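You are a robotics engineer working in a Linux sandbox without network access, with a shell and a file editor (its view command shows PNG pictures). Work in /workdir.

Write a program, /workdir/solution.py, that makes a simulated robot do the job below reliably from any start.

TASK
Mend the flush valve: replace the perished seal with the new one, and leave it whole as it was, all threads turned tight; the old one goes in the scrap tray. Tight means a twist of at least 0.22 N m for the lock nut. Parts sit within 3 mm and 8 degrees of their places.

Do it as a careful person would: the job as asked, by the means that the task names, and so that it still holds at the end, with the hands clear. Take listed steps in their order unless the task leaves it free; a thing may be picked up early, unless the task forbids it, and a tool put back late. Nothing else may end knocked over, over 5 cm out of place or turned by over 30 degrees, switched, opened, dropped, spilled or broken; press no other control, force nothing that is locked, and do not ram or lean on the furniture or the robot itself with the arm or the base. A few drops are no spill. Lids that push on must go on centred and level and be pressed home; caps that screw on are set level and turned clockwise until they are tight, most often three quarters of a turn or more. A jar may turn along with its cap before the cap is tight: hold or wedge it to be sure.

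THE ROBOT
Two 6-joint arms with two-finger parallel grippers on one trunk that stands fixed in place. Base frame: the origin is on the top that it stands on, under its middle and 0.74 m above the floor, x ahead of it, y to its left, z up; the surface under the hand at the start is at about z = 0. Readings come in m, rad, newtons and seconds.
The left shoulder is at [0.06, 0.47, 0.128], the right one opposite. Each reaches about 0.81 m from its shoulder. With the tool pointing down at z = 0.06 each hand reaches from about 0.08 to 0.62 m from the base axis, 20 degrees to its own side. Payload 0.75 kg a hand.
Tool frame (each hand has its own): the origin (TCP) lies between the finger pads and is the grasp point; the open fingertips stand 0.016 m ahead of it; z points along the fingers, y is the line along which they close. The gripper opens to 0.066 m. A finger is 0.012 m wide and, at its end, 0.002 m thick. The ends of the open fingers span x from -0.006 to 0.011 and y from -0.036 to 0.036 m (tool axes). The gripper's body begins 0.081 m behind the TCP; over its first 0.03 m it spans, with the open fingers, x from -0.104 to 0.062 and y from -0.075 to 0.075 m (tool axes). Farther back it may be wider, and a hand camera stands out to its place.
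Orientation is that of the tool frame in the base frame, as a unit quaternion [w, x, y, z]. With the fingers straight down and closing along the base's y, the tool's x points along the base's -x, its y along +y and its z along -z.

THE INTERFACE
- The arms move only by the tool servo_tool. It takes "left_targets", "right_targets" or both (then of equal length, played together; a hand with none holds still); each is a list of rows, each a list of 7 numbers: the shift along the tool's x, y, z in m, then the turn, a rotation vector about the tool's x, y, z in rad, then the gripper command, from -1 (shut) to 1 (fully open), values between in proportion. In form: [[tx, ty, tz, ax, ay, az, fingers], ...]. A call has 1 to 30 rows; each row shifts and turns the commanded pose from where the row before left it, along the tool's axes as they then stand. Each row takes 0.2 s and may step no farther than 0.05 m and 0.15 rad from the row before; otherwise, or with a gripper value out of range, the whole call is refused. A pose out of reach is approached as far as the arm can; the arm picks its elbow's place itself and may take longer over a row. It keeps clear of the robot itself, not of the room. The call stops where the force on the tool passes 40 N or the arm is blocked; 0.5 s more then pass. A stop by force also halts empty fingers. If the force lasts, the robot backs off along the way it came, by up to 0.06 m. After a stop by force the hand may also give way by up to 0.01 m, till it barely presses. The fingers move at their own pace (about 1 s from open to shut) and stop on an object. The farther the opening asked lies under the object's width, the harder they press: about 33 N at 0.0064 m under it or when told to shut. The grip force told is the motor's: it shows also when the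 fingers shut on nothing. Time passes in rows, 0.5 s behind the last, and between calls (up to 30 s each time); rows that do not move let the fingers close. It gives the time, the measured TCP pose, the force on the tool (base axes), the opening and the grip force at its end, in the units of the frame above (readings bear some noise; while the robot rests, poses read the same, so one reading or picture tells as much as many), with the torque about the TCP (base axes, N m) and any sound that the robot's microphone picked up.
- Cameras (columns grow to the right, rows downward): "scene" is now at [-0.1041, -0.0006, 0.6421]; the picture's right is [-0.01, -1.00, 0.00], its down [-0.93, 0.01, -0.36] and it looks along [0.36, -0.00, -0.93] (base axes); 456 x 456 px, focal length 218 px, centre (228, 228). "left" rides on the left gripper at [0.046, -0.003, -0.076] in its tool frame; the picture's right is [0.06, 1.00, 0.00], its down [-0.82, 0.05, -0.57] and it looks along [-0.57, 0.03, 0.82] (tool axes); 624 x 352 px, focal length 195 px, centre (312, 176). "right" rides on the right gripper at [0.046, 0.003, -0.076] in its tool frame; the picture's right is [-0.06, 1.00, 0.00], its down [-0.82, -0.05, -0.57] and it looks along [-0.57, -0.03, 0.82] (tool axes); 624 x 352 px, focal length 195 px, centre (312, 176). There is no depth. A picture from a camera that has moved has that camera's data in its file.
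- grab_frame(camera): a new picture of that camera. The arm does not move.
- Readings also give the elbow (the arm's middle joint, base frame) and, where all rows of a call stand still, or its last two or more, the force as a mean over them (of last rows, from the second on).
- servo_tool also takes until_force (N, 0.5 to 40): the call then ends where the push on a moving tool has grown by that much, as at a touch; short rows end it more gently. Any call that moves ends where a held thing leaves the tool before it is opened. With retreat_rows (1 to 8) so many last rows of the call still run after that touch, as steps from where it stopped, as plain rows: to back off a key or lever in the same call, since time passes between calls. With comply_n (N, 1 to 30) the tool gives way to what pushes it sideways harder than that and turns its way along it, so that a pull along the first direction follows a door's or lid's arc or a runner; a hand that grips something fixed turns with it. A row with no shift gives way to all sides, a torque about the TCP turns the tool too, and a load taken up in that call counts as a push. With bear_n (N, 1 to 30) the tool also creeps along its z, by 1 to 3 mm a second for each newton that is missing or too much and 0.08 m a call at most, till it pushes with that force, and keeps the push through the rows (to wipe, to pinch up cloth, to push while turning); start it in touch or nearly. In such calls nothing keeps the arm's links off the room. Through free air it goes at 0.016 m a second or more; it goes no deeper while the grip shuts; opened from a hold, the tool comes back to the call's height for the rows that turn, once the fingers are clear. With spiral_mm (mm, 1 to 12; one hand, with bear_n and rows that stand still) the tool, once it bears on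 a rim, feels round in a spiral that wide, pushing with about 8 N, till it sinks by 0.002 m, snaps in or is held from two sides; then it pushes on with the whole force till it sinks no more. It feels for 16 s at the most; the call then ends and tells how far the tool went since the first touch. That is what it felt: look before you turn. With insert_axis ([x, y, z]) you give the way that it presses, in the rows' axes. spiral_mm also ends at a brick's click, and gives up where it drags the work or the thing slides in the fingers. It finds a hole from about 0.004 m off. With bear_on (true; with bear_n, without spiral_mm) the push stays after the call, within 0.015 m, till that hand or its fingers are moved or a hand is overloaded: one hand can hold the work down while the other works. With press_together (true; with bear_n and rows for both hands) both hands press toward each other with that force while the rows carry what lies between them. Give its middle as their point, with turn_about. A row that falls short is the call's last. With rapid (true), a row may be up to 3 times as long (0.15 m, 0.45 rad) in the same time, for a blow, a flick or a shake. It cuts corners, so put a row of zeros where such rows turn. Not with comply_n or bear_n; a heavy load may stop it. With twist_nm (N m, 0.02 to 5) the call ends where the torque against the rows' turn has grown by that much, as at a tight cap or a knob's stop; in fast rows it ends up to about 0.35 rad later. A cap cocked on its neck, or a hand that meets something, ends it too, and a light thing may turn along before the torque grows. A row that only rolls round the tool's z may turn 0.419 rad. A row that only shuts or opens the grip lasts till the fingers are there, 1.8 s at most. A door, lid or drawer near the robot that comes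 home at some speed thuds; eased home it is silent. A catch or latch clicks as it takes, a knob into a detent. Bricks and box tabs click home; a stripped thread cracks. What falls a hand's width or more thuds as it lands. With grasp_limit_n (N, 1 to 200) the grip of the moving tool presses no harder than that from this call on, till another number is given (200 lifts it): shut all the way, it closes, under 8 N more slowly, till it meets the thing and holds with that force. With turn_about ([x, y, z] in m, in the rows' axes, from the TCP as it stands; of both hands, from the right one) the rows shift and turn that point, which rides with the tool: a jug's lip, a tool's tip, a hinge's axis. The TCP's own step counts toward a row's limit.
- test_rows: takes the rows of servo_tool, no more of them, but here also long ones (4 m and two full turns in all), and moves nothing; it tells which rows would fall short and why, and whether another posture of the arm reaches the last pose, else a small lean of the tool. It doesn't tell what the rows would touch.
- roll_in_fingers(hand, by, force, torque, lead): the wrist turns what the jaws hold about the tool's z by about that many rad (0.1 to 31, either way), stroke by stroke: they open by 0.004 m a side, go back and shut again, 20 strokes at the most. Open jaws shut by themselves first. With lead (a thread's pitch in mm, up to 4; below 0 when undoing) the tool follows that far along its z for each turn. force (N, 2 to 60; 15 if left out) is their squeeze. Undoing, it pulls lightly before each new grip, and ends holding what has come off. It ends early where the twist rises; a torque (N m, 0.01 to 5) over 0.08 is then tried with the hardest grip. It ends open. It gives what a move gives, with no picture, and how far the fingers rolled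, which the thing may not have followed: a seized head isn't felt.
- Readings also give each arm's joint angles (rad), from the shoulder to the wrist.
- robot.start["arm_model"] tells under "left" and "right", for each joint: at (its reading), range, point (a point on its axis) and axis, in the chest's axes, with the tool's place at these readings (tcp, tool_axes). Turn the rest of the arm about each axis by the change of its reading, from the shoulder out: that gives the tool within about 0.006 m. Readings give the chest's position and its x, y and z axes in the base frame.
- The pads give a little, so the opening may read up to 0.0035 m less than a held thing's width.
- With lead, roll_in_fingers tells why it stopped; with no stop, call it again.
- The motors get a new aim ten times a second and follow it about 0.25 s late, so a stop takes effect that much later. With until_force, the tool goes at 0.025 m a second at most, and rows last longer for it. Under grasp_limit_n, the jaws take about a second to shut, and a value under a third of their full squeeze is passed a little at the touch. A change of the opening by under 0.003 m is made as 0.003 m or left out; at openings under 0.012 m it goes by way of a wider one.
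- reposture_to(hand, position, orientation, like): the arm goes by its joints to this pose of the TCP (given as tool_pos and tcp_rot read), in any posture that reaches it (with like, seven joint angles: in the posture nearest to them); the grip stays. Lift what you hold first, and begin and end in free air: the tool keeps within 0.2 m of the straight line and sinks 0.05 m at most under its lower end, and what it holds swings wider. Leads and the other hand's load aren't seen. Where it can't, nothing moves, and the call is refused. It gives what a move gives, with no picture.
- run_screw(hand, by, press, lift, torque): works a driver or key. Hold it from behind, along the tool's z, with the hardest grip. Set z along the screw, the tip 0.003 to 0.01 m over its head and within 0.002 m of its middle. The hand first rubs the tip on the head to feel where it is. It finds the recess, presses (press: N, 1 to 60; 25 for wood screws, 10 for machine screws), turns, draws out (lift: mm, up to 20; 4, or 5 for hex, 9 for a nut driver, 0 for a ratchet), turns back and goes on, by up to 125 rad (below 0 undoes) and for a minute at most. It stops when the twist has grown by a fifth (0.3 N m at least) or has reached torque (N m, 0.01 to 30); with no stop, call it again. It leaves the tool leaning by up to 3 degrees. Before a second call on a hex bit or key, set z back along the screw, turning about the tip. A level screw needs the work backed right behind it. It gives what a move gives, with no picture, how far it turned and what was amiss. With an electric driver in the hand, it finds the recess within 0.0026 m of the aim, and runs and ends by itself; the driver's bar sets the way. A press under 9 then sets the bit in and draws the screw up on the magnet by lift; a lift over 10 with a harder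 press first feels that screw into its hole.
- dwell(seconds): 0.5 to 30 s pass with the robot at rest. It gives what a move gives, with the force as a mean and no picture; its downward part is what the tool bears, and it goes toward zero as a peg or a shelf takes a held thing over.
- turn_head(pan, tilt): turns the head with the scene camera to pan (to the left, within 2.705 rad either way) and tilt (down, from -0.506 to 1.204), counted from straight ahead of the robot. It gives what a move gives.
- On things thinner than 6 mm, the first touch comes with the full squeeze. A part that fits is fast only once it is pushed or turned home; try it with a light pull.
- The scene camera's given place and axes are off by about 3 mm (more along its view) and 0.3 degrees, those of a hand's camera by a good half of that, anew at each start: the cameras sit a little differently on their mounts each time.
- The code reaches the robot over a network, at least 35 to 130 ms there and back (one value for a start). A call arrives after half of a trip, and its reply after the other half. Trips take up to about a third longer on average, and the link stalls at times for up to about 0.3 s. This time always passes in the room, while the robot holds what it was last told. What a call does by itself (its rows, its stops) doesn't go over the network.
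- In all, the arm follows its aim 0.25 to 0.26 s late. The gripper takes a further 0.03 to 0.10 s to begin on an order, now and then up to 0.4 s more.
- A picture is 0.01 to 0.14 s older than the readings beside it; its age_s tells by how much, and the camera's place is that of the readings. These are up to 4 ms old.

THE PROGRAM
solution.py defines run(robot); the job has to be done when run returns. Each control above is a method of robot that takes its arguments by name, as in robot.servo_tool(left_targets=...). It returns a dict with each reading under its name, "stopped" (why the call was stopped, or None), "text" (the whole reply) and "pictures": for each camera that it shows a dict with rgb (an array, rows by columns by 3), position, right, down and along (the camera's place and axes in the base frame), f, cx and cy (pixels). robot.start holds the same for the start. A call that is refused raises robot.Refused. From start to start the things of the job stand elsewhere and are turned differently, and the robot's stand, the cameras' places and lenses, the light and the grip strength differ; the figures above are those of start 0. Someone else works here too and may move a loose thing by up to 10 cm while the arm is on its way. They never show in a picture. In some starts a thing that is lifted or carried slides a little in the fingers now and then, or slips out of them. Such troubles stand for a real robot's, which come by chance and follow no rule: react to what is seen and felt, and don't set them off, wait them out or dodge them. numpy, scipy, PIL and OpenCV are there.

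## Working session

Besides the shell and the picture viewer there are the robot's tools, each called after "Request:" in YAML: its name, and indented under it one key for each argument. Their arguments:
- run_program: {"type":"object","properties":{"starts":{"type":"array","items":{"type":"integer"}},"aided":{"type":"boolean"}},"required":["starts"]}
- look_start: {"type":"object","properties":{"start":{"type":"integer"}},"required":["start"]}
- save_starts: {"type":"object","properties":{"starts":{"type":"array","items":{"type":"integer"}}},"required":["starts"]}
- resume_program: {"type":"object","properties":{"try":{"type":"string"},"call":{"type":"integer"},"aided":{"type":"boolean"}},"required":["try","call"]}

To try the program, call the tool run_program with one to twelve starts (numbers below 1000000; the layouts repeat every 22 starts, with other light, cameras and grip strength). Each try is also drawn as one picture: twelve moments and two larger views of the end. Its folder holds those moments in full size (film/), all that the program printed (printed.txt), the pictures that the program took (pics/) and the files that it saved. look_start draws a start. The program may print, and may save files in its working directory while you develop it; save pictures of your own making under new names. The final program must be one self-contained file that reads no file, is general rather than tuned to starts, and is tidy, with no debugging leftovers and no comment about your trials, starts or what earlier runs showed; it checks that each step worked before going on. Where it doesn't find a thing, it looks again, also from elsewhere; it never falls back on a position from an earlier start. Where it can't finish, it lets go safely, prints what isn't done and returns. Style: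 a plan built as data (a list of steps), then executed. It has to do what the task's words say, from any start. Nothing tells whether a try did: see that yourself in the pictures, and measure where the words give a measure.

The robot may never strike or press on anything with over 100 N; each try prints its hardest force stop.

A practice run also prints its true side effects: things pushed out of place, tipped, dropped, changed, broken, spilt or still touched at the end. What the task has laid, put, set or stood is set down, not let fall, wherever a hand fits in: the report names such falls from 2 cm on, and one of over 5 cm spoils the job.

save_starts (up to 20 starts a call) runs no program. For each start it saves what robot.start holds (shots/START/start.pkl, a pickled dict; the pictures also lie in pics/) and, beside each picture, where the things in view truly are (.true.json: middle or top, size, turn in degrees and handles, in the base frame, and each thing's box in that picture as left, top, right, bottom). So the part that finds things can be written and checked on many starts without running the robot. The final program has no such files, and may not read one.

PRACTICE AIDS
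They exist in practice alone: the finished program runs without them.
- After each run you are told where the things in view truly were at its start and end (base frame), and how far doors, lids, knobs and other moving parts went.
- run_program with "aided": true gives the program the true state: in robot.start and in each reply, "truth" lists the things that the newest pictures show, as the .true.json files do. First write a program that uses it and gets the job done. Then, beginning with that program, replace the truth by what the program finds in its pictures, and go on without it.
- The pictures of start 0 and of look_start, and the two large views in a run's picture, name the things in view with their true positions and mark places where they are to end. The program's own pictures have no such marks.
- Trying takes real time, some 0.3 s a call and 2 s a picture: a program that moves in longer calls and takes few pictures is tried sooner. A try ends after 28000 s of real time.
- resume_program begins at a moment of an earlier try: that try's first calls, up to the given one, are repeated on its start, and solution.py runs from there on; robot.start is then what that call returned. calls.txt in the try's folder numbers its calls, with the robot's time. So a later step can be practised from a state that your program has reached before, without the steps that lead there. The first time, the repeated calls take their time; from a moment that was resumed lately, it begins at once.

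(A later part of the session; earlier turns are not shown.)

```bash
cd /workdir; cat src/c_fit.py src/d_find.py src/e_belief.py
```

```text
# ---------------------------------------------------------------- fitting outlines to a picture

class View:
    """A picture, the pose of its camera and the pixels that something nearer covers."""

    def __init__(self, picture, camera):
        lab = cv2.cvtColor(picture['rgb'].astype(np.float32) / 255, cv2.COLOR_RGB2Lab)
        self.lab = cv2.GaussianBlur(lab, (0, 0), 0.6)
        self.rgb = picture['rgb']
        self.f = picture['f']
        self.centre = np.array([picture['cx'], picture['cy']]) - 0.5
        self.camera = camera
        self.covered = np.zeros(lab.shape[:2], np.uint8)

    def depth(self, points):
        return (points - self.camera.p) @ self.camera.R[:, 2]

    def pixels(self, points):
        c = (points - self.camera.p) @ self.camera.R
        return c[..., :2] / np.maximum(c[..., 2:], 1e-3) * self.f + self.centre

    def cover(self, points, margin=3):
        """Marks the convex hull of these points as hiding what lies behind."""
        hull = cv2.convexHull(np.clip(self.pixels(points), -5000, 5000).round().astype(np.int32))
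        cv2.fillConvexPoly(self.covered, hull, 1)
        cv2.polylines(self.covered, [hull], True, 1, 2 * margin)

    def cover_part(self, shape, pose):
        for r, low, high in shape.drums:
            self.cover(pose.carry(np.vstack([arc(r, low)[0], arc(r, high)[0]])))

    def shows(self, points):
        uv = self.pixels(points)
        height, width = self.covered.shape
        inside = (self.depth(points) > 0.02) & (uv > 3).all(-1) & (uv < (width - 4, height - 4)).all(-1)
        u, v = uv[inside].round().astype(int).T
        inside[inside] = self.covered[v, u] == 0
        return inside

    def sample(self, uv):
        uv = uv.astype(np.float32)
        return cv2.remap(self.lab, uv[..., 0], uv[..., 1], cv2.INTER_CUBIC, borderMode=cv2.BORDER_REPLICATE)


def camera_pose(picture):
    return Pose(picture['position'], squared_up([picture['right'], picture['down'], picture['along']]).T)


def behind(points, eye, drums, skin=0.0007):
    """Which points lie within or behind one of these drums, which share the z axis."""
    ray = eye - points
    rise = np.where(abs(ray[:, 2]) < 1e-9, 1e-9, ray[:, 2])
    nearest = -(points[:, :2] * ray[:, :2]).sum(1) / np.maximum((ray[:, :2] ** 2).sum(1), 1e-12)
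    hidden = np.zeros(len(points), bool)
    for r, low, high in drums:
        a, b = (low - points[:, 2]) / rise, (high - skin - points[:, 2]) / rise
        first, last = np.maximum(np.minimum(a, b), 0), np.minimum(np.maximum(a, b), 1)
        closest = points[:, :2] + np.clip(nearest, first, last)[:, None] * ray[:, :2]
        hidden |= (first < last) & (np.linalg.norm(closest, axis=1) < r - skin)
    return hidden


class Outline:
    """The edge points that a view should show of a stack of (shape, height), and how they move."""

    def __init__(self, view, stack, pose):
        eye = pose.R.T @ (view.camera.p - pose.p)
        edges = [(points + z * UP, tangents, k) for k, (shape, z) in enumerate(stack)
                 for points, tangents in shape.edges(eye - z * UP)]
        local, tangents = (np.vstack([edge[i] for edge in edges]) for i in (0, 1))
        edge_of = np.repeat(np.arange(len(edges)), [len(edge[0]) for edge in edges])
        drums = np.vstack([shape.drums + (0, z, z) for shape, z in stack])
        points = pose.carry(local)
        keep = view.shows(points) & ~behind(local, eye, drums)
        points, tangents = points[keep], tangents[keep] @ pose.R.T
        self.view, self.count, self.edge = view, len(points), edge_of[keep]
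        self.piece = np.array([edge[2] for edge in edges])[self.edge]
        self.uv = view.pixels(points)
        along = view.pixels(points + 1e-4 * tangents) - self.uv
        self.along = along / (np.linalg.norm(along, axis=1, keepdims=True) + 1e-12)
        self.normal = self.along[:, ::-1] * (1, -1)
        slant = -(self.normal * (self.uv - view.centre)).sum(1) / view.f
        pull = np.c_[self.normal, slant] @ view.camera.R.T * (view.f / view.depth(points))[:, None]
        self.slope = np.c_[pull, np.cross(points - pose.p, pull)]

    def contrast(self, reach):
        """The colour gradient across each point, every half pixel out to `reach`."""
        offsets = np.arange(-reach - 1, reach + 1.01, 0.5)
        line = self.uv[:, None] + offsets[:, None] * self.normal[:, None]
        profile = sum(self.view.sample(line + k * self.along[:, None]) for k in (-1, 0, 1)) / 3
        return offsets[1:-1], np.linalg.norm(profile[:, 2:] - profile[:, :-2], axis=2)

    def candidates(self, reach):
        """Offset and strength of the three strongest edges across each point."""
        offsets, g = self.contrast(reach)
        left, middle, right = g[:, :-2], g[:, 1:-1], g[:, 2:]
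        strength = np.where((middle >= left) & (middle > right) & (middle > 2.5), middle, 0)
        places = offsets[1:-1] + 0.25 * (left - right) / np.minimum(left - 2 * middle + right, -1e-6)
        best = np.argsort(-strength, axis=1)[:, :3]
        return np.take_along_axis(places, best, 1), np.take_along_axis(strength, best, 1)


def rough_fit(view, stack, pose, prior):
    """A cross-entropy search, within the prior, for the pose that puts most points on edges."""
    outline = Outline(view, stack, pose)
    if outline.count < 12:
        return pose
    play = np.sqrt(((outline.slope @ prior) * outline.slope).sum(1))
    reach = int(np.clip(3 * np.percentile(play, 90), 4, 36))
    offsets, g = outline.contrast(reach)
    g = np.minimum(g, 12)
    weight = np.linalg.inv(prior)
    random = np.random.default_rng(0)
    mean, cov = np.zeros(6), prior
    for blur in (4, 3, 3, 2, 2, 1.5, 1):
        smooth = gaussian_filter1d(g, blur, axis=1)
        tries = random.multivariate_normal(mean, cov, 900, check_valid='ignore')
        index = np.clip(((tries @ outline.slope.T - offsets[0]) * 2).round().astype(int), 0, len(offsets) - 1)
        score = smooth[np.arange(outline.count), index].mean(1) - 0.03 * ((tries @ weight) * tries).sum(1)
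        elite = tries[np.argsort(-score)[:45]]
        mean, cov = elite.mean(0), np.cov(elite.T) * 1.3
    return pose.nudged(mean)


class Fit:
    """The pose of a stack in a view, given a guess and its covariance.

    Beside the pose it solves for each loose part's play and for a small bias of each edge, so
    that `cov` is honest. `overall` is the share of the outline that was found.
    """

    def __init__(self, view, stack, guess, prior):
        self.pose, self.cov = rough_fit(view, stack, guess, prior), prior
        self.overall = self.sharpness = 0.0
        for gate in (3.0, 2.0, 1.5):
            outline = Outline(view, stack, self.pose)
            if outline.count < 20:
                self.overall = self.sharpness = 0.0
                break
            self.improve(outline, stack, guess, prior, gate)
        self.delta = self.pose.minus(guess)
        self.surprise = float(self.delta @ np.linalg.solve(prior, self.delta))

    def improve(self, outline, stack, guess, prior, gate):
        columns, deviations = [outline.slope], []
        for k, (shape, _) in enumerate(stack):
            columns.append(outline.slope[:, :2] * (outline.piece == k)[:, None])
            deviations += [shape.play * (k > 0) + 1e-6] * 2
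        edges = np.unique(outline.edge)
        slope = np.hstack(columns + [outline.edge[:, None] == edges])
        stiffness = block_diag(np.linalg.inv(prior), np.diag(1 / np.r_[deviations, np.full(len(edges), 0.3)] ** 2))
        spent = np.r_[self.pose.minus(guess), np.zeros(len(stiffness) - 6)]
        places, strengths = outline.candidates(gate + 2)
        rows, step = np.arange(outline.count), np.zeros(len(stiffness))
        for _ in range(6):
            misses = places - (slope @ step)[:, None]
            pick = np.argmax(np.sqrt(strengths) * np.exp(-2 * np.minimum(abs(misses) / gate, 5) ** 2), 1)
            miss, strength = misses[rows, pick], strengths[rows, pick]
            weight = np.minimum(strength / 10, 1) * np.maximum(1 - (miss / gate) ** 2, 0) ** 2 / 0.5 ** 2
            cov = np.linalg.inv(slope.T @ (slope * weight[:, None]) + stiffness)
            step = step + cov @ (slope.T @ (weight * miss) - stiffness @ (spent + step))
        found = (abs(miss) < 1) & (strength > 0)
        self.pose, self.cov, self.overall = self.pose.nudged(step[:6]), cov[:6, :6], found.mean()
        self.shifts = step[6:6 + 2 * len(stack)].reshape(-1, 2)
        self.sharpness = (found * np.minimum(strength / 20, 1)).mean()
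        self.debug = (outline, miss + (slope @ step) - outline.slope @ step[:6], strength, found, step)


# ---------------------------------------------------------------- finding things by their colour

CELL = 0.004
CELLS = np.stack(np.meshgrid(np.arange(-0.05, 0.62, CELL), np.arange(-0.70, 0.70, CELL), 0.0, indexing='ij'), -1)[:, :, 0]


def coloured(view, name):
    """The pixels that have this thing's colour, with the white balance taken from the table."""
    rgb = view.rgb.astype(np.float32) / 255
    hue, saturation, value = cv2.split(cv2.cvtColor(rgb, cv2.COLOR_RGB2HSV))
    table = (abs(hue - 118) < 45) & (abs(saturation - 0.2) < 0.1) & (value > 0.25) & (view.covered == 0)
    scale = (0.87, 1.0, 0.835) / np.median(rgb[table], axis=0) if table.sum() > 500 else np.full(3, 1.6)
    hue, saturation, value = cv2.split(cv2.cvtColor((rgb * scale).astype(np.float32), cv2.COLOR_RGB2HSV))
    middle, tolerance, pale, deep, dark, bright = COLOURS[name]
    return ((abs((hue - middle + 180) % 360 - 180) <= tolerance) & (saturation >= pale) & (saturation <= deep)
            & (value >= dark) & (value <= bright) & (view.covered == 0))


def chart(view, name, height):
    """For each cell of the table, whether the view shows this thing's colour at that height over it."""
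    points = CELLS + height * UP
    uv = view.pixels(points).astype(np.float32)
    seen = cv2.remap(coloured(view, name).astype(np.float32), uv[..., 0], uv[..., 1], cv2.INTER_LINEAR)
    return seen * (view.depth(points) > 0.02)


def patches(view, name, radius, height):
    """The likeliest places on the table of a patch of this thing's colour and size."""
    reach = int(1.6 * radius / CELL) + 1
    distance = np.hypot(*np.mgrid[-reach:reach + 1, -reach:reach + 1]) * CELL
    disc, ring = distance <= radius, (distance > 1.15 * radius) & (distance <= 1.6 * radius)
    score = cv2.filter2D(chart(view, name, height), -1, disc / disc.sum() - 0.7 * ring / ring.sum(),
                         borderType=cv2.BORDER_CONSTANT)
    places = []
    while score.max() > 0.2 and len(places) < 4:
        places.append(CELLS[np.unravel_index(score.argmax(), score.shape)])
        score[np.linalg.norm(CELLS - places[-1], axis=2) < 1.6 * radius] = 0
    return places


def elbow_room(view):
    """For each cell, how far it is from anything that isn't bare table."""
    bare = cv2.medianBlur((chart(view, 'table', 0.0) > 0.4).astype(np.uint8), 3)
    return cv2.distanceTransform(bare, cv2.DIST_L2, 5) * CELL


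# ---------------------------------------------------------------- what is believed

class Belief:
    """One Kalman filter over named blocks of six small errors: those of the arms and of the things."""

    def __init__(self):
        self.blocks, self.mean, self.cov = {}, np.zeros(0), np.zeros((0, 0))

    def __getitem__(self, name):
        return self.mean[self.blocks[name]]

    def reset(self, name, cov, mean=0.0):
        if name not in self.blocks:
            self.blocks[name] = slice(len(self.mean), len(self.mean) + 6)
            self.mean, self.cov = np.pad(self.mean, (0, 6)), np.pad(self.cov, (0, 6))
        self.loosen(name, cov, keep=0.0)
        self.mean[self.blocks[name]] = mean

    def loosen(self, name, cov, keep=1.0):
        block = self.blocks[name]
        self.mean[block] *= keep
        self.cov[block] *= keep
        self.cov[:, block] *= keep
        self.cov[block, block] += cov

    def stacked(self, slopes):
        matrix = np.zeros((6, len(self.mean)))
        for name, slope in slopes.items():
            matrix[:, self.blocks[name]] = slope
        return matrix

    def doubt(self, slopes):
        """The covariance of a pose that depends on the blocks with these slopes."""
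        matrix = self.stacked(slopes)
        return matrix @ self.cov @ matrix.T

    def learn(self, slopes, prior, fit):
        gain = self.cov @ self.stacked(slopes).T @ np.linalg.inv(prior)
        self.mean += gain @ fit.delta
        self.cov += gain @ (fit.cov - prior) @ gain.T
        self.cov = (self.cov + self.cov.T) / 2
```

```bash
cd /workdir; cat src/f_arm.py src/g_bench.py
```

```text
# ---------------------------------------------------------------- the arms

JOINTS = [0, 1, 3, 4, 5, 6]
DEAD_BAND = np.array([5.5, 9.0, 8.5, 2.0, 3.5, 5.0]) / 1000
OPEN = 0.066

# One finger in mm, from its inner face: the edges that the hand's camera sees, and its hull.
FINGER_EDGES = np.array([
    [(8.37, 3.11, 13.81), (17.41, 22.13, -30.51)], [(9.08, 0.15, 15.73), (2.1, 0.01, 15.52)],
    [(-2.17, 0.22, 13.55), (-24.49, 6.31, -47.93)], [(12.27, 8.26, -45.89), (19.29, 9.42, -53.59)],
    [(16.62, 9.1, -55.04), (2.11, 8.53, -55.34)], [(6.8, 4.07, -25.52), (8.1, 8.52, -41.64)]])
FINGER_HULL = np.array([(9, 0, 16), (8, 3, 15), (-3, 0, 15), (-25, 6, -48), (8, 4, -25), (18, 23, -30),
                        (20, 9, -54), (22, 45, -45), (-25, 45, -60)])
FINGERTIP = np.array([(10, 0, 15.5), (0.5, 0, 15.5), (-2.5, 0, 13.5)])

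# Balls (x, y, z, radius) in mm that enclose a finger and the rest of the hand.
FINGER_BALLS = np.array([(4, 2, 9, 7), (1, 6, -8, 11), (-2, 12, -30, 18), (0, 22, -58, 26)])
HAND_BALLS = np.array([(-80, 0, -125, 29), (-40, 0, -110, 29), (0, -48, -105, 27), (0, 0, -108, 27), (0, 48, -105, 27),
                       (44, 0, -95, 19), (0, 0, -155, 40)])


class Trouble(Exception):
    """An attempt went wrong."""


class Slipped(Trouble):
    """What the hand held has left it."""


def both_fingers(points, width):
    """Points of one finger, in mm, set out on both fingers at this opening."""
    right = np.array(points, float)
    right[..., 1] += width / 2 / MM
    left = right.copy()
    left[..., 1] *= -1
    return np.concatenate([right, left])


class Chain:
    """The kinematics of one arm."""

    def __init__(self, start, hand):
        model, chest = start['arm_model'][hand], np.array(start['chest position'])
        self.at, self.range, points, axes = (np.array(model[key])[JOINTS] for key in ('at', 'range', 'point', 'axis'))
        self.points, self.axes = points + chest, axes / np.linalg.norm(axes, axis=1, keepdims=True)
        self.tool = Pose(model['tcp'] + chest, squared_up(model['tool_axes']).T)
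        self.roll_sense = np.sign(self.axes[5] @ self.tool.R[:, 2])

    def forward(self, q):
        """The tool's pose, its Jacobian and a point on each joint."""
        link, axes, points = Pose(), np.zeros((6, 3)), np.zeros((6, 3))
        for j, (axis, point) in enumerate(zip(self.axes, self.points)):
            axes[j], points[j] = link.R @ axis, link.carry(point)
            swing = turn(axis * (q[j] - self.at[j]))
            link = link @ Pose(point - swing @ point, swing)
        tool = link @ self.tool
        return tool, np.vstack([np.cross(axes, tool.p - points).T, axes.T]), points

    def inverse(self, pose, q):
        for _ in range(30):
            tool, jacobian, _ = self.forward(q)
            miss = pose.minus(tool)
            if norm(miss) < 2e-5:
                return q
            step = np.linalg.solve(jacobian.T @ jacobian + 1e-5 * np.eye(6), jacobian.T @ miss)
            q = q + step * min(1, 0.3 / abs(step).max())
        raise Trouble('a pose is out of reach')

    def radial(self, point):
        return bearing(point - self.points[0])

    def posture(self, pose):
        """The joint angles for a pose, with the elbow up and the wrist bent down."""
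        q = np.array([self.axes[0, 2] * self.radial(pose.p), 0.3, 1.4, 0, 1.4, 0])
        q[5] = self.roll_sense * bearing(self.forward(q)[0].R.T @ pose.R[:, 0])
        q = self.inverse(pose, q)
        q[5] = wrap(q[5])
        if (q < self.range[:, 0] + 0.08).any() or (q > self.range[:, 1] - 0.08).any() or q[2] < 0.3 or q[4] < 0.35:
            raise Trouble('a pose is awkward for the arm')
        return q

    def loads(self, q):
        """Roughly, the torque of the arm's weight on each joint."""
        tool, jacobian, points = self.forward(q)
        weights = [(1, (points[1] + points[2]) / 2, 9.8), (2, (points[2] + points[4]) / 2, 9.8),
                   (5, (points[4] + tool.p) / 2 - 0.01 * tool.R[:, 0], 8.8)]
        return sum((jacobian[3:].T * np.cross(centre - points, -weight * UP)).sum(1) * (np.arange(6) <= last)
                   for last, centre, weight in weights)


class Arm:
    """An arm whose poses are the true ones as far as they are known, and the camera on its hand.

    The joints stick, so each one is aimed past its goal by half of its dead band; `middle` is how
    far the aim lies from a joint when it rests in the middle of that band.
    """

    def __init__(self, robot, hand, belief):
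        self.robot, self.hand, self.belief = robot, hand, belief
        self.chain = Chain(robot.start, hand)
        self.read(robot.start)
        self.aim, self.middle, self.opening = self.q, np.zeros(6), OPEN
        self.command = self.chain.forward(self.q)[0]
        self.held = self.hold = self.first_hold = None
        belief.reset((hand, 'offset'), np.diag([0.014, 0.008, 0.012, 0.035, 0.016, 0.045]) ** 2, [0, 0, 0.01, 0, 0, 0])
        belief.reset((hand, 'flex'), np.diag([0.001, 0.001, 0.002, 0.006, 0.004, 0.002]) ** 2, [0, 0, -0.002, 0, 0.008, 0])
        belief.reset((hand, 'local'), self.LOCAL)
        self.find_mount()

    LOCAL = spread(0.0006, 0.0006, 0.003, 0.003)
    JITTER = spread(0.00015, 0.0002, 0.0015, 0.0015)

    def read(self, reply):
        self.q = np.array(reply[self.hand + '_joint angles'])[JOINTS]
        self.force, self.torque = (np.array(reply[self.hand + key]) for key in ('_contact_force', '_ft_torque'))
        self.width, self.squeeze = reply[self.hand + '_grip_width'], reply[self.hand + '_grip_force']

    def find_mount(self):
        """Finds where the camera sits on the hand from the fingers' outline in its first picture."""
        start = self.robot.start
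        picture, quaternion = start['pictures'][self.hand], start[self.hand + '_tcp_rot']
        tool = Pose(start[self.hand + '_tool_pos'], Rotation.from_quat(np.roll(quaternion, -1)).as_matrix())
        told = tool.inverse() @ camera_pose(picture)
        fingers = Shape(lines=both_fingers(FINGER_EDGES, self.width), pace=1.5)
        prior = spread(0.002, 0.002, 0.003, 0.003)
        fit = Fit(View(picture, told), [(fingers, 0)], Pose(), carried(prior, -told.p))
        self.camera_seat = fit.pose.inverse() @ told if fit.overall > 0.6 else told
        self.belief.reset((self.hand, 'mount'), spread(0.0004, 0.0007, 0.002, 0.002) if fit.overall > 0.6 else prior)

    # ---- where the hand truly is

    def error(self, q):
        return self.belief[self.hand, 'offset'] + self.belief[self.hand, 'flex'] * self.chain.loads(q)

    def tool(self):
        return self.chain.forward(self.q + self.error(self.q))[0].nudged(self.belief[self.hand, 'local'])

    def mount(self):
        return self.camera_seat.nudged(self.belief[self.hand, 'mount'])

    def camera(self):
        return self.tool() @ self.mount()

    def grip(self):
        """The held thing's pose in the tool frame."""
        return self.mount() @ self.hold

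    def load(self):
        """The held thing's pose."""
        return self.camera() @ self.hold

    def joints(self, pose, near):
        """The readings at which the tool truly has this pose."""
        error = self.error(near)
        true = self.chain.inverse(pose.nudged(-self.belief[self.hand, 'local']), near + error)
        return true - self.error(true - error)

    def slopes(self, point):
        """How this arm's errors displace a thing that its camera sees at `point`."""
        tool, jacobian, _ = self.chain.forward(self.q + self.error(self.q))
        back = -lever(point - tool.p)
        return {(self.hand, 'offset'): back @ jacobian, (self.hand, 'flex'): back @ jacobian * self.chain.loads(self.q),
                (self.hand, 'local'): back,
                (self.hand, 'mount'): -lever(point - self.camera().p) @ block_diag(tool.R, tool.R)}

    def balls(self, q, width):
        """Balls (x, y, z, radius) that enclose the forearm, the hand and what it holds."""
        tool, _, points = self.chain.forward(q)
        hand = np.vstack([HAND_BALLS, both_fingers(FINGER_BALLS, width)]) * MM
        if self.held:
            rim = arc(SHAPES[self.held].drums[0, 0] - 0.006, 0.006)[0][::6]
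            hand = np.vstack([hand, np.c_[self.grip().carry(rim), np.full(len(rim), 0.007)]])
        forearm = np.c_[np.linspace(points[2], points[4], 7), np.full(7, 0.036)]
        return np.vstack([forearm, np.c_[tool.carry(hand[:, :3]), hand[:, 3]]])

    # ---- moving

    def send(self, rows, **options):
        """Plays rows of (shift, turn, opening). Returns why they were stopped, if they were."""
        before = self.q
        rows = [[*map(float, row[:6]), float(np.clip(row[6] / (OPEN / 2) - 1, -1, 1))] for row in rows]
        for first in range(0, len(rows), 30):
            reply = self.robot.servo_tool(**{self.hand + '_targets': rows[first:first + 30]}, **options)
            if reply['stopped']:
                break
        self.read(reply)
        keep = np.exp(-norm((self.q - before)[:5]) / 0.8)
        self.belief.loosen((self.hand, 'local'), (1 - keep ** 2) * self.LOCAL, keep)
        if reply['stopped']:
            self.aim, self.middle, self.command = self.q, np.zeros(6), self.chain.forward(self.q)[0]
        if self.held and self.opening < PARTS[self.held].width and (self.squeeze < 4 or 'left the tool' in reply['text']):
            name, self.held = self.held, None
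            raise Slipped('the %s slipped out of the fingers' % name)
        return reply['stopped']

    def follow(self, goals, touching=False, **options):
        """Moves the joints through these angles, against their friction."""
        rows, at, way = [], self.q, np.zeros(6)
        aim = self.aim if touching else self.q + self.middle
        for goal in goals:
            moves = abs(goal - at) > 0.0012
            way, at = np.where(moves, np.sign(goal - at), way), np.where(moves, goal, at)
            aim = np.where(way != 0, goal + self.middle + way * DEAD_BAND, aim)
            start, step = self.command, self.chain.forward(aim)[0].minus(self.command)
            count = int(max(norm(step[:3]) / 0.048, norm(step[3:]) / 0.147)) + 1
            for k in range(1, count + 1):
                pose = start.nudged(step * k / count)
                row = self.command.inverse() @ pose
                rows.append([*row.p, *turn_of(row.R), self.opening])
                self.command = pose
        before, self.aim = self.q, aim
        stopped = self.send(rows, **options)
        if not stopped and not touching:
            self.learn_middle(self.q - before, way)
        return stopped

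    def learn_middle(self, travel, way):
        lag = self.aim - self.q
        trust = np.where((abs(travel) > 0.0015) & (way != 0), min(0.4 + 3 * norm(travel), 0.9), 0)
        self.middle = self.middle + trust * (lag - way * DEAD_BAND - self.middle)
        self.middle = np.clip(self.middle, lag - DEAD_BAND - 0.003, lag + DEAD_BAND + 0.003)

    def move(self, *poses, pace=0.03, touching=False, **options):
        """Takes the tool in straight lines through these poses, by `pace` in each row at most."""
        goals, here, q = [], self.tool(), self.q
        for pose in poses:
            way = pose.minus(here)
            count = int(max(norm(way[:3]) / pace, norm(way[3:]) / 0.13)) + 1
            for k in range(1, count + 1):
                q = self.joints(here.nudged(way * k / count), q)
                goals.append(q)
            here = pose
        return self.follow(goals, touching, **options)

    def settle(self, goal, tip=(0, 0, 0), within=0.0005):
        """Corrects until the point `tip` of the tool lies where the goal has it; the wrist does the fine work."""
        for _ in range(5):
            tool = self.tool()
            point = tool.carry(np.array(tip))
            miss = goal.carry(np.array(tip)) - point
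            level = abs(miss[2]) < 0.0015 and norm(goal.minus(tool)[3:5]) < 0.014
            if level and norm(miss[:2]) < within:
                return
            if level and norm(miss[:2]) < 0.0015:
                wrist = (lever(point - tool.p) @ self.chain.forward(self.q)[1])[:2, 3:5]
                step = np.linalg.solve(wrist.T @ wrist + 1e-3 * np.eye(2), wrist.T @ miss[:2])
                self.follow([self.q + np.r_[0, 0, 0, step, 0]])
            else:
                self.move(goal)

    def press(self, depth):
        """Aims this far below where the tool rests, which pushes with about 2 N for each mm."""
        return self.move(self.tool() + -depth * UP, touching=True)

    def relax(self):
        self.follow([self.q])

    def roll_angle(self):
        return self.chain.roll_sense * self.q[5]

    def roll(self, angle, pace=0.41, **options):
        """Turns the hand about the tool's z; above zero is clockwise, seen from the wrist."""
        count = int(abs(angle) / pace) + 1
        self.aim = self.aim + np.r_[np.zeros(5), self.chain.roll_sense * angle]
        self.command = self.command @ Pose(R=turn(angle * UP))
        return self.send([[0, 0, 0, 0, 0, angle / count, self.opening]] * count, **options)

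    def set_opening(self, opening):
        self.opening = min(opening, OPEN)
        self.send([[0, 0, 0, 0, 0, 0, self.opening]])

    def take(self, name, pose):
        """Shuts the fingers on a part that lies at this pose."""
        width = PARTS[name].width
        self.set_opening(width - 0.010)
        if self.squeeze < 10 or not -0.0055 < self.width - width < 0.003:
            self.set_opening(width + 0.016)
            raise Trouble('the fingers missed the %s' % name)
        grip = self.tool().inverse() @ pose
        grip.p[1] = 0
        self.held = name
        self.hold = self.first_hold = self.mount().inverse() @ grip

    def let_go(self):
        name, self.held = self.held, None
        self.set_opening(PARTS[name].width + 0.014)

    # ---- looking

    def look(self):
        """A view from the hand with the fingers and their load marked; the load's pose is measured anew."""
        view = View(self.robot.grab_frame(camera=self.hand)['pictures'][self.hand], self.camera())
        for finger in np.split(both_fingers(FINGER_HULL, self.width) * MM, 2):
            view.cover(self.tool().carry(finger), 2)
        if self.held:
            self.measure_load(view)
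            view.cover_part(SHAPES[self.held], self.load())
        return view

    def measure_load(self, view):
        tool = self.tool()
        axes = block_diag(tool.R, tool.R)
        for slide in (1, 4):
            guess = view.camera @ self.first_hold
            slack = np.diag([0.0015 * slide, 0.0006, 0.0015 * slide, 0.006 * slide, 0.025 * slide, 0.006 * slide]) ** 2
            fit = Fit(view, [(SHAPES[self.held], 0)], guess, carried(axes @ slack @ axes.T, guess.p - tool.p))
            if fit.overall > 0.7:
                self.hold = view.camera.inverse() @ fit.pose
                if slide > 1 or fit.surprise > 6:
                    self.first_hold = self.hold
                return


# ---------------------------------------------------------------- the things on the table

SETTLED = spread(0.0015, 0.0002, 0.002, 3 * DEG)
SHIFTED = spread(0.005, 0.0002, 0.002, 8 * DEG)
MAST = (-0.015, 0.0, 0.05, 1.0)
TABLE = (0.0, 0.0, 9.0, 0.0)


class Bench:
    """Where the things are. `built` has the height of each part that is on the stand's rod."""

    def __init__(self, belief):
        self.belief, self.anchors, self.fixtures, self.room = belief, {}, [], None
        self.built = {name: PARTS[name].seat for name in ('old seal', 'tube', 'cage', 'float', 'head', 'nut')}
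        self.play = {}

    def pose(self, name):
        if name in self.built:
            return self.pose('stand') @ Pose(self.built[name] * UP) + np.r_[self.play.get(name, (0, 0)), 0]
        return self.anchors[name].nudged(self.belief[name])

    def lay(self, name, pose, doubt):
        self.forget(name)
        self.anchors[name] = pose
        self.belief.reset(name, doubt)

    def forget(self, name):
        for record in (self.built, self.anchors, self.play):
            record.pop(name, None)

    def stack(self, name):
        return [(SHAPES[name], 0.0)] + [(SHAPES[part], z) for part, z in self.built.items() if name == 'stand']

    def sight(self, arm, view, name):
        """Measures a thing in a view from the hand. False if it isn't about where it is believed to be."""
        for moved in (False, True):
            if moved:
                self.belief.loosen(name, SHIFTED)
            guess = self.pose(name)
            slopes = {name: np.eye(6), **arm.slopes(guess.p)}
            prior = self.belief.doubt(slopes) + carried(arm.JITTER, guess.p - arm.tool().p)
            fit = Fit(view, self.stack(name), guess, prior)
            if fit.overall > 0.65 and fit.surprise < 30:
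                self.belief.learn(slopes, prior, fit)
                view.camera = arm.camera()
                if name == 'stand':
                    self.play = dict(zip(self.built, fit.shifts[1:]))
                return True
        return False

    def gauge(self, view, name):
        """Measures how high a part is on the rod. False if the view doesn't show it there."""
        guess = self.pose(name)
        fit = Fit(view, [(SHAPES[name], 0.0)], guess, spread(SHAPES[name].play + 0.0001, 0.002, 0.006, 0))
        if fit.overall < 0.6 or not self.tinted(view, name, fit.pose):
            return False
        self.built[name] += fit.delta[2]
        return True

    @staticmethod
    def tinted(view, name, pose):
        """Whether the top of a part at this pose has the part's colour."""
        shape = SHAPES[name]
        points = pose.carry(arc((shape.drums[-1, 0] + shape.rims[0, 0]) / 2, shape.rims[0, 1])[0])
        u, v = view.pixels(points[view.shows(points)]).round().astype(int).T
        return len(u) > 0 and coloured(view, name)[v, u].mean() > 0.3

    def search(self, view, name):
        """Looks for a thing all over a view, and believes it to be where it fits best."""
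        radius, height = SHAPES[name].drums[0, ::2] if name in PARTS else (0.06, 0.014)
        levels = (0.0, PEG_SHOULDER) if name == 'new seal' else (0.0,)
        yaws = [0.0] if name in PARTS else np.arange(-90, 90, 22.5) * DEG
        others = [self.pose(other).p for other in self.anchors if other != name and other in PARTS]
        fits = [Fit(view, self.stack(name), upright(place + level * UP, yaw), spread(0.008, 0.003, 0.01, 12 * DEG))
                for level in levels for place in patches(view, name, radius, level + height) for yaw in yaws
                if all(norm(flat(place - other)) > 0.03 for other in others)]
        fits = [fit for fit in fits if fit.overall > 0.7 and (name not in PARTS or self.tinted(view, name, fit.pose))]
        if not fits:
            return False
        pose = max(fits, key=lambda fit: fit.sharpness - 0.005 * fit.surprise).pose
        level = min(levels, key=lambda z: abs(z - pose.p[2]))
        self.lay(name, upright(flat(pose.p) + level * UP, pose.yaw()), SHIFTED)
        return True

    def posts(self, without=()):
        """Upright cylinders (x, y, radius, top) that enclose the things."""
        posts = list(self.fixtures)
        for name in [*self.anchors, *self.built]:
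            if name in without or (name in self.built and 'stand' in without):
                continue
            x, y, z = self.pose(name).p
            posts += [(x, y, r, z + high + 0.002) for r, _, high in SHAPES[name].drums]
            posts += [(x, y, norm(line[0, :2]), line[0, 2] + 0.003) for line in SHAPES[name].lines[:1]]
        return posts

    def free_spots(self, near, room, suits):
        """Bare places of the table that suit, the best first."""
        cost = np.linalg.norm(CELLS - flat(near), axis=2) - 0.6 * np.minimum(self.room, 0.09)
        cost[(self.room < room) | ~suits(CELLS)] = np.inf
        for x, y, r, _ in self.posts():
            cost[np.linalg.norm(CELLS - (x, y, 0), axis=2) < r + room] = np.inf
        while np.isfinite(cost.min()):
            spot = CELLS[np.unravel_index(cost.argmin(), cost.shape)]
            cost[np.linalg.norm(CELLS - spot, axis=2) < 0.03] = np.inf
            yield spot


def clearance(balls, posts):
    posts = np.array(posts)
    aside = np.linalg.norm(balls[:, None, :2] - posts[:, :2], axis=2) - posts[:, 2]
    above = balls[:, None, 2] - posts[:, 3]
    return (np.hypot(np.maximum(aside, 0), np.maximum(above, 0)) - balls[:, 3:]).min()
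```

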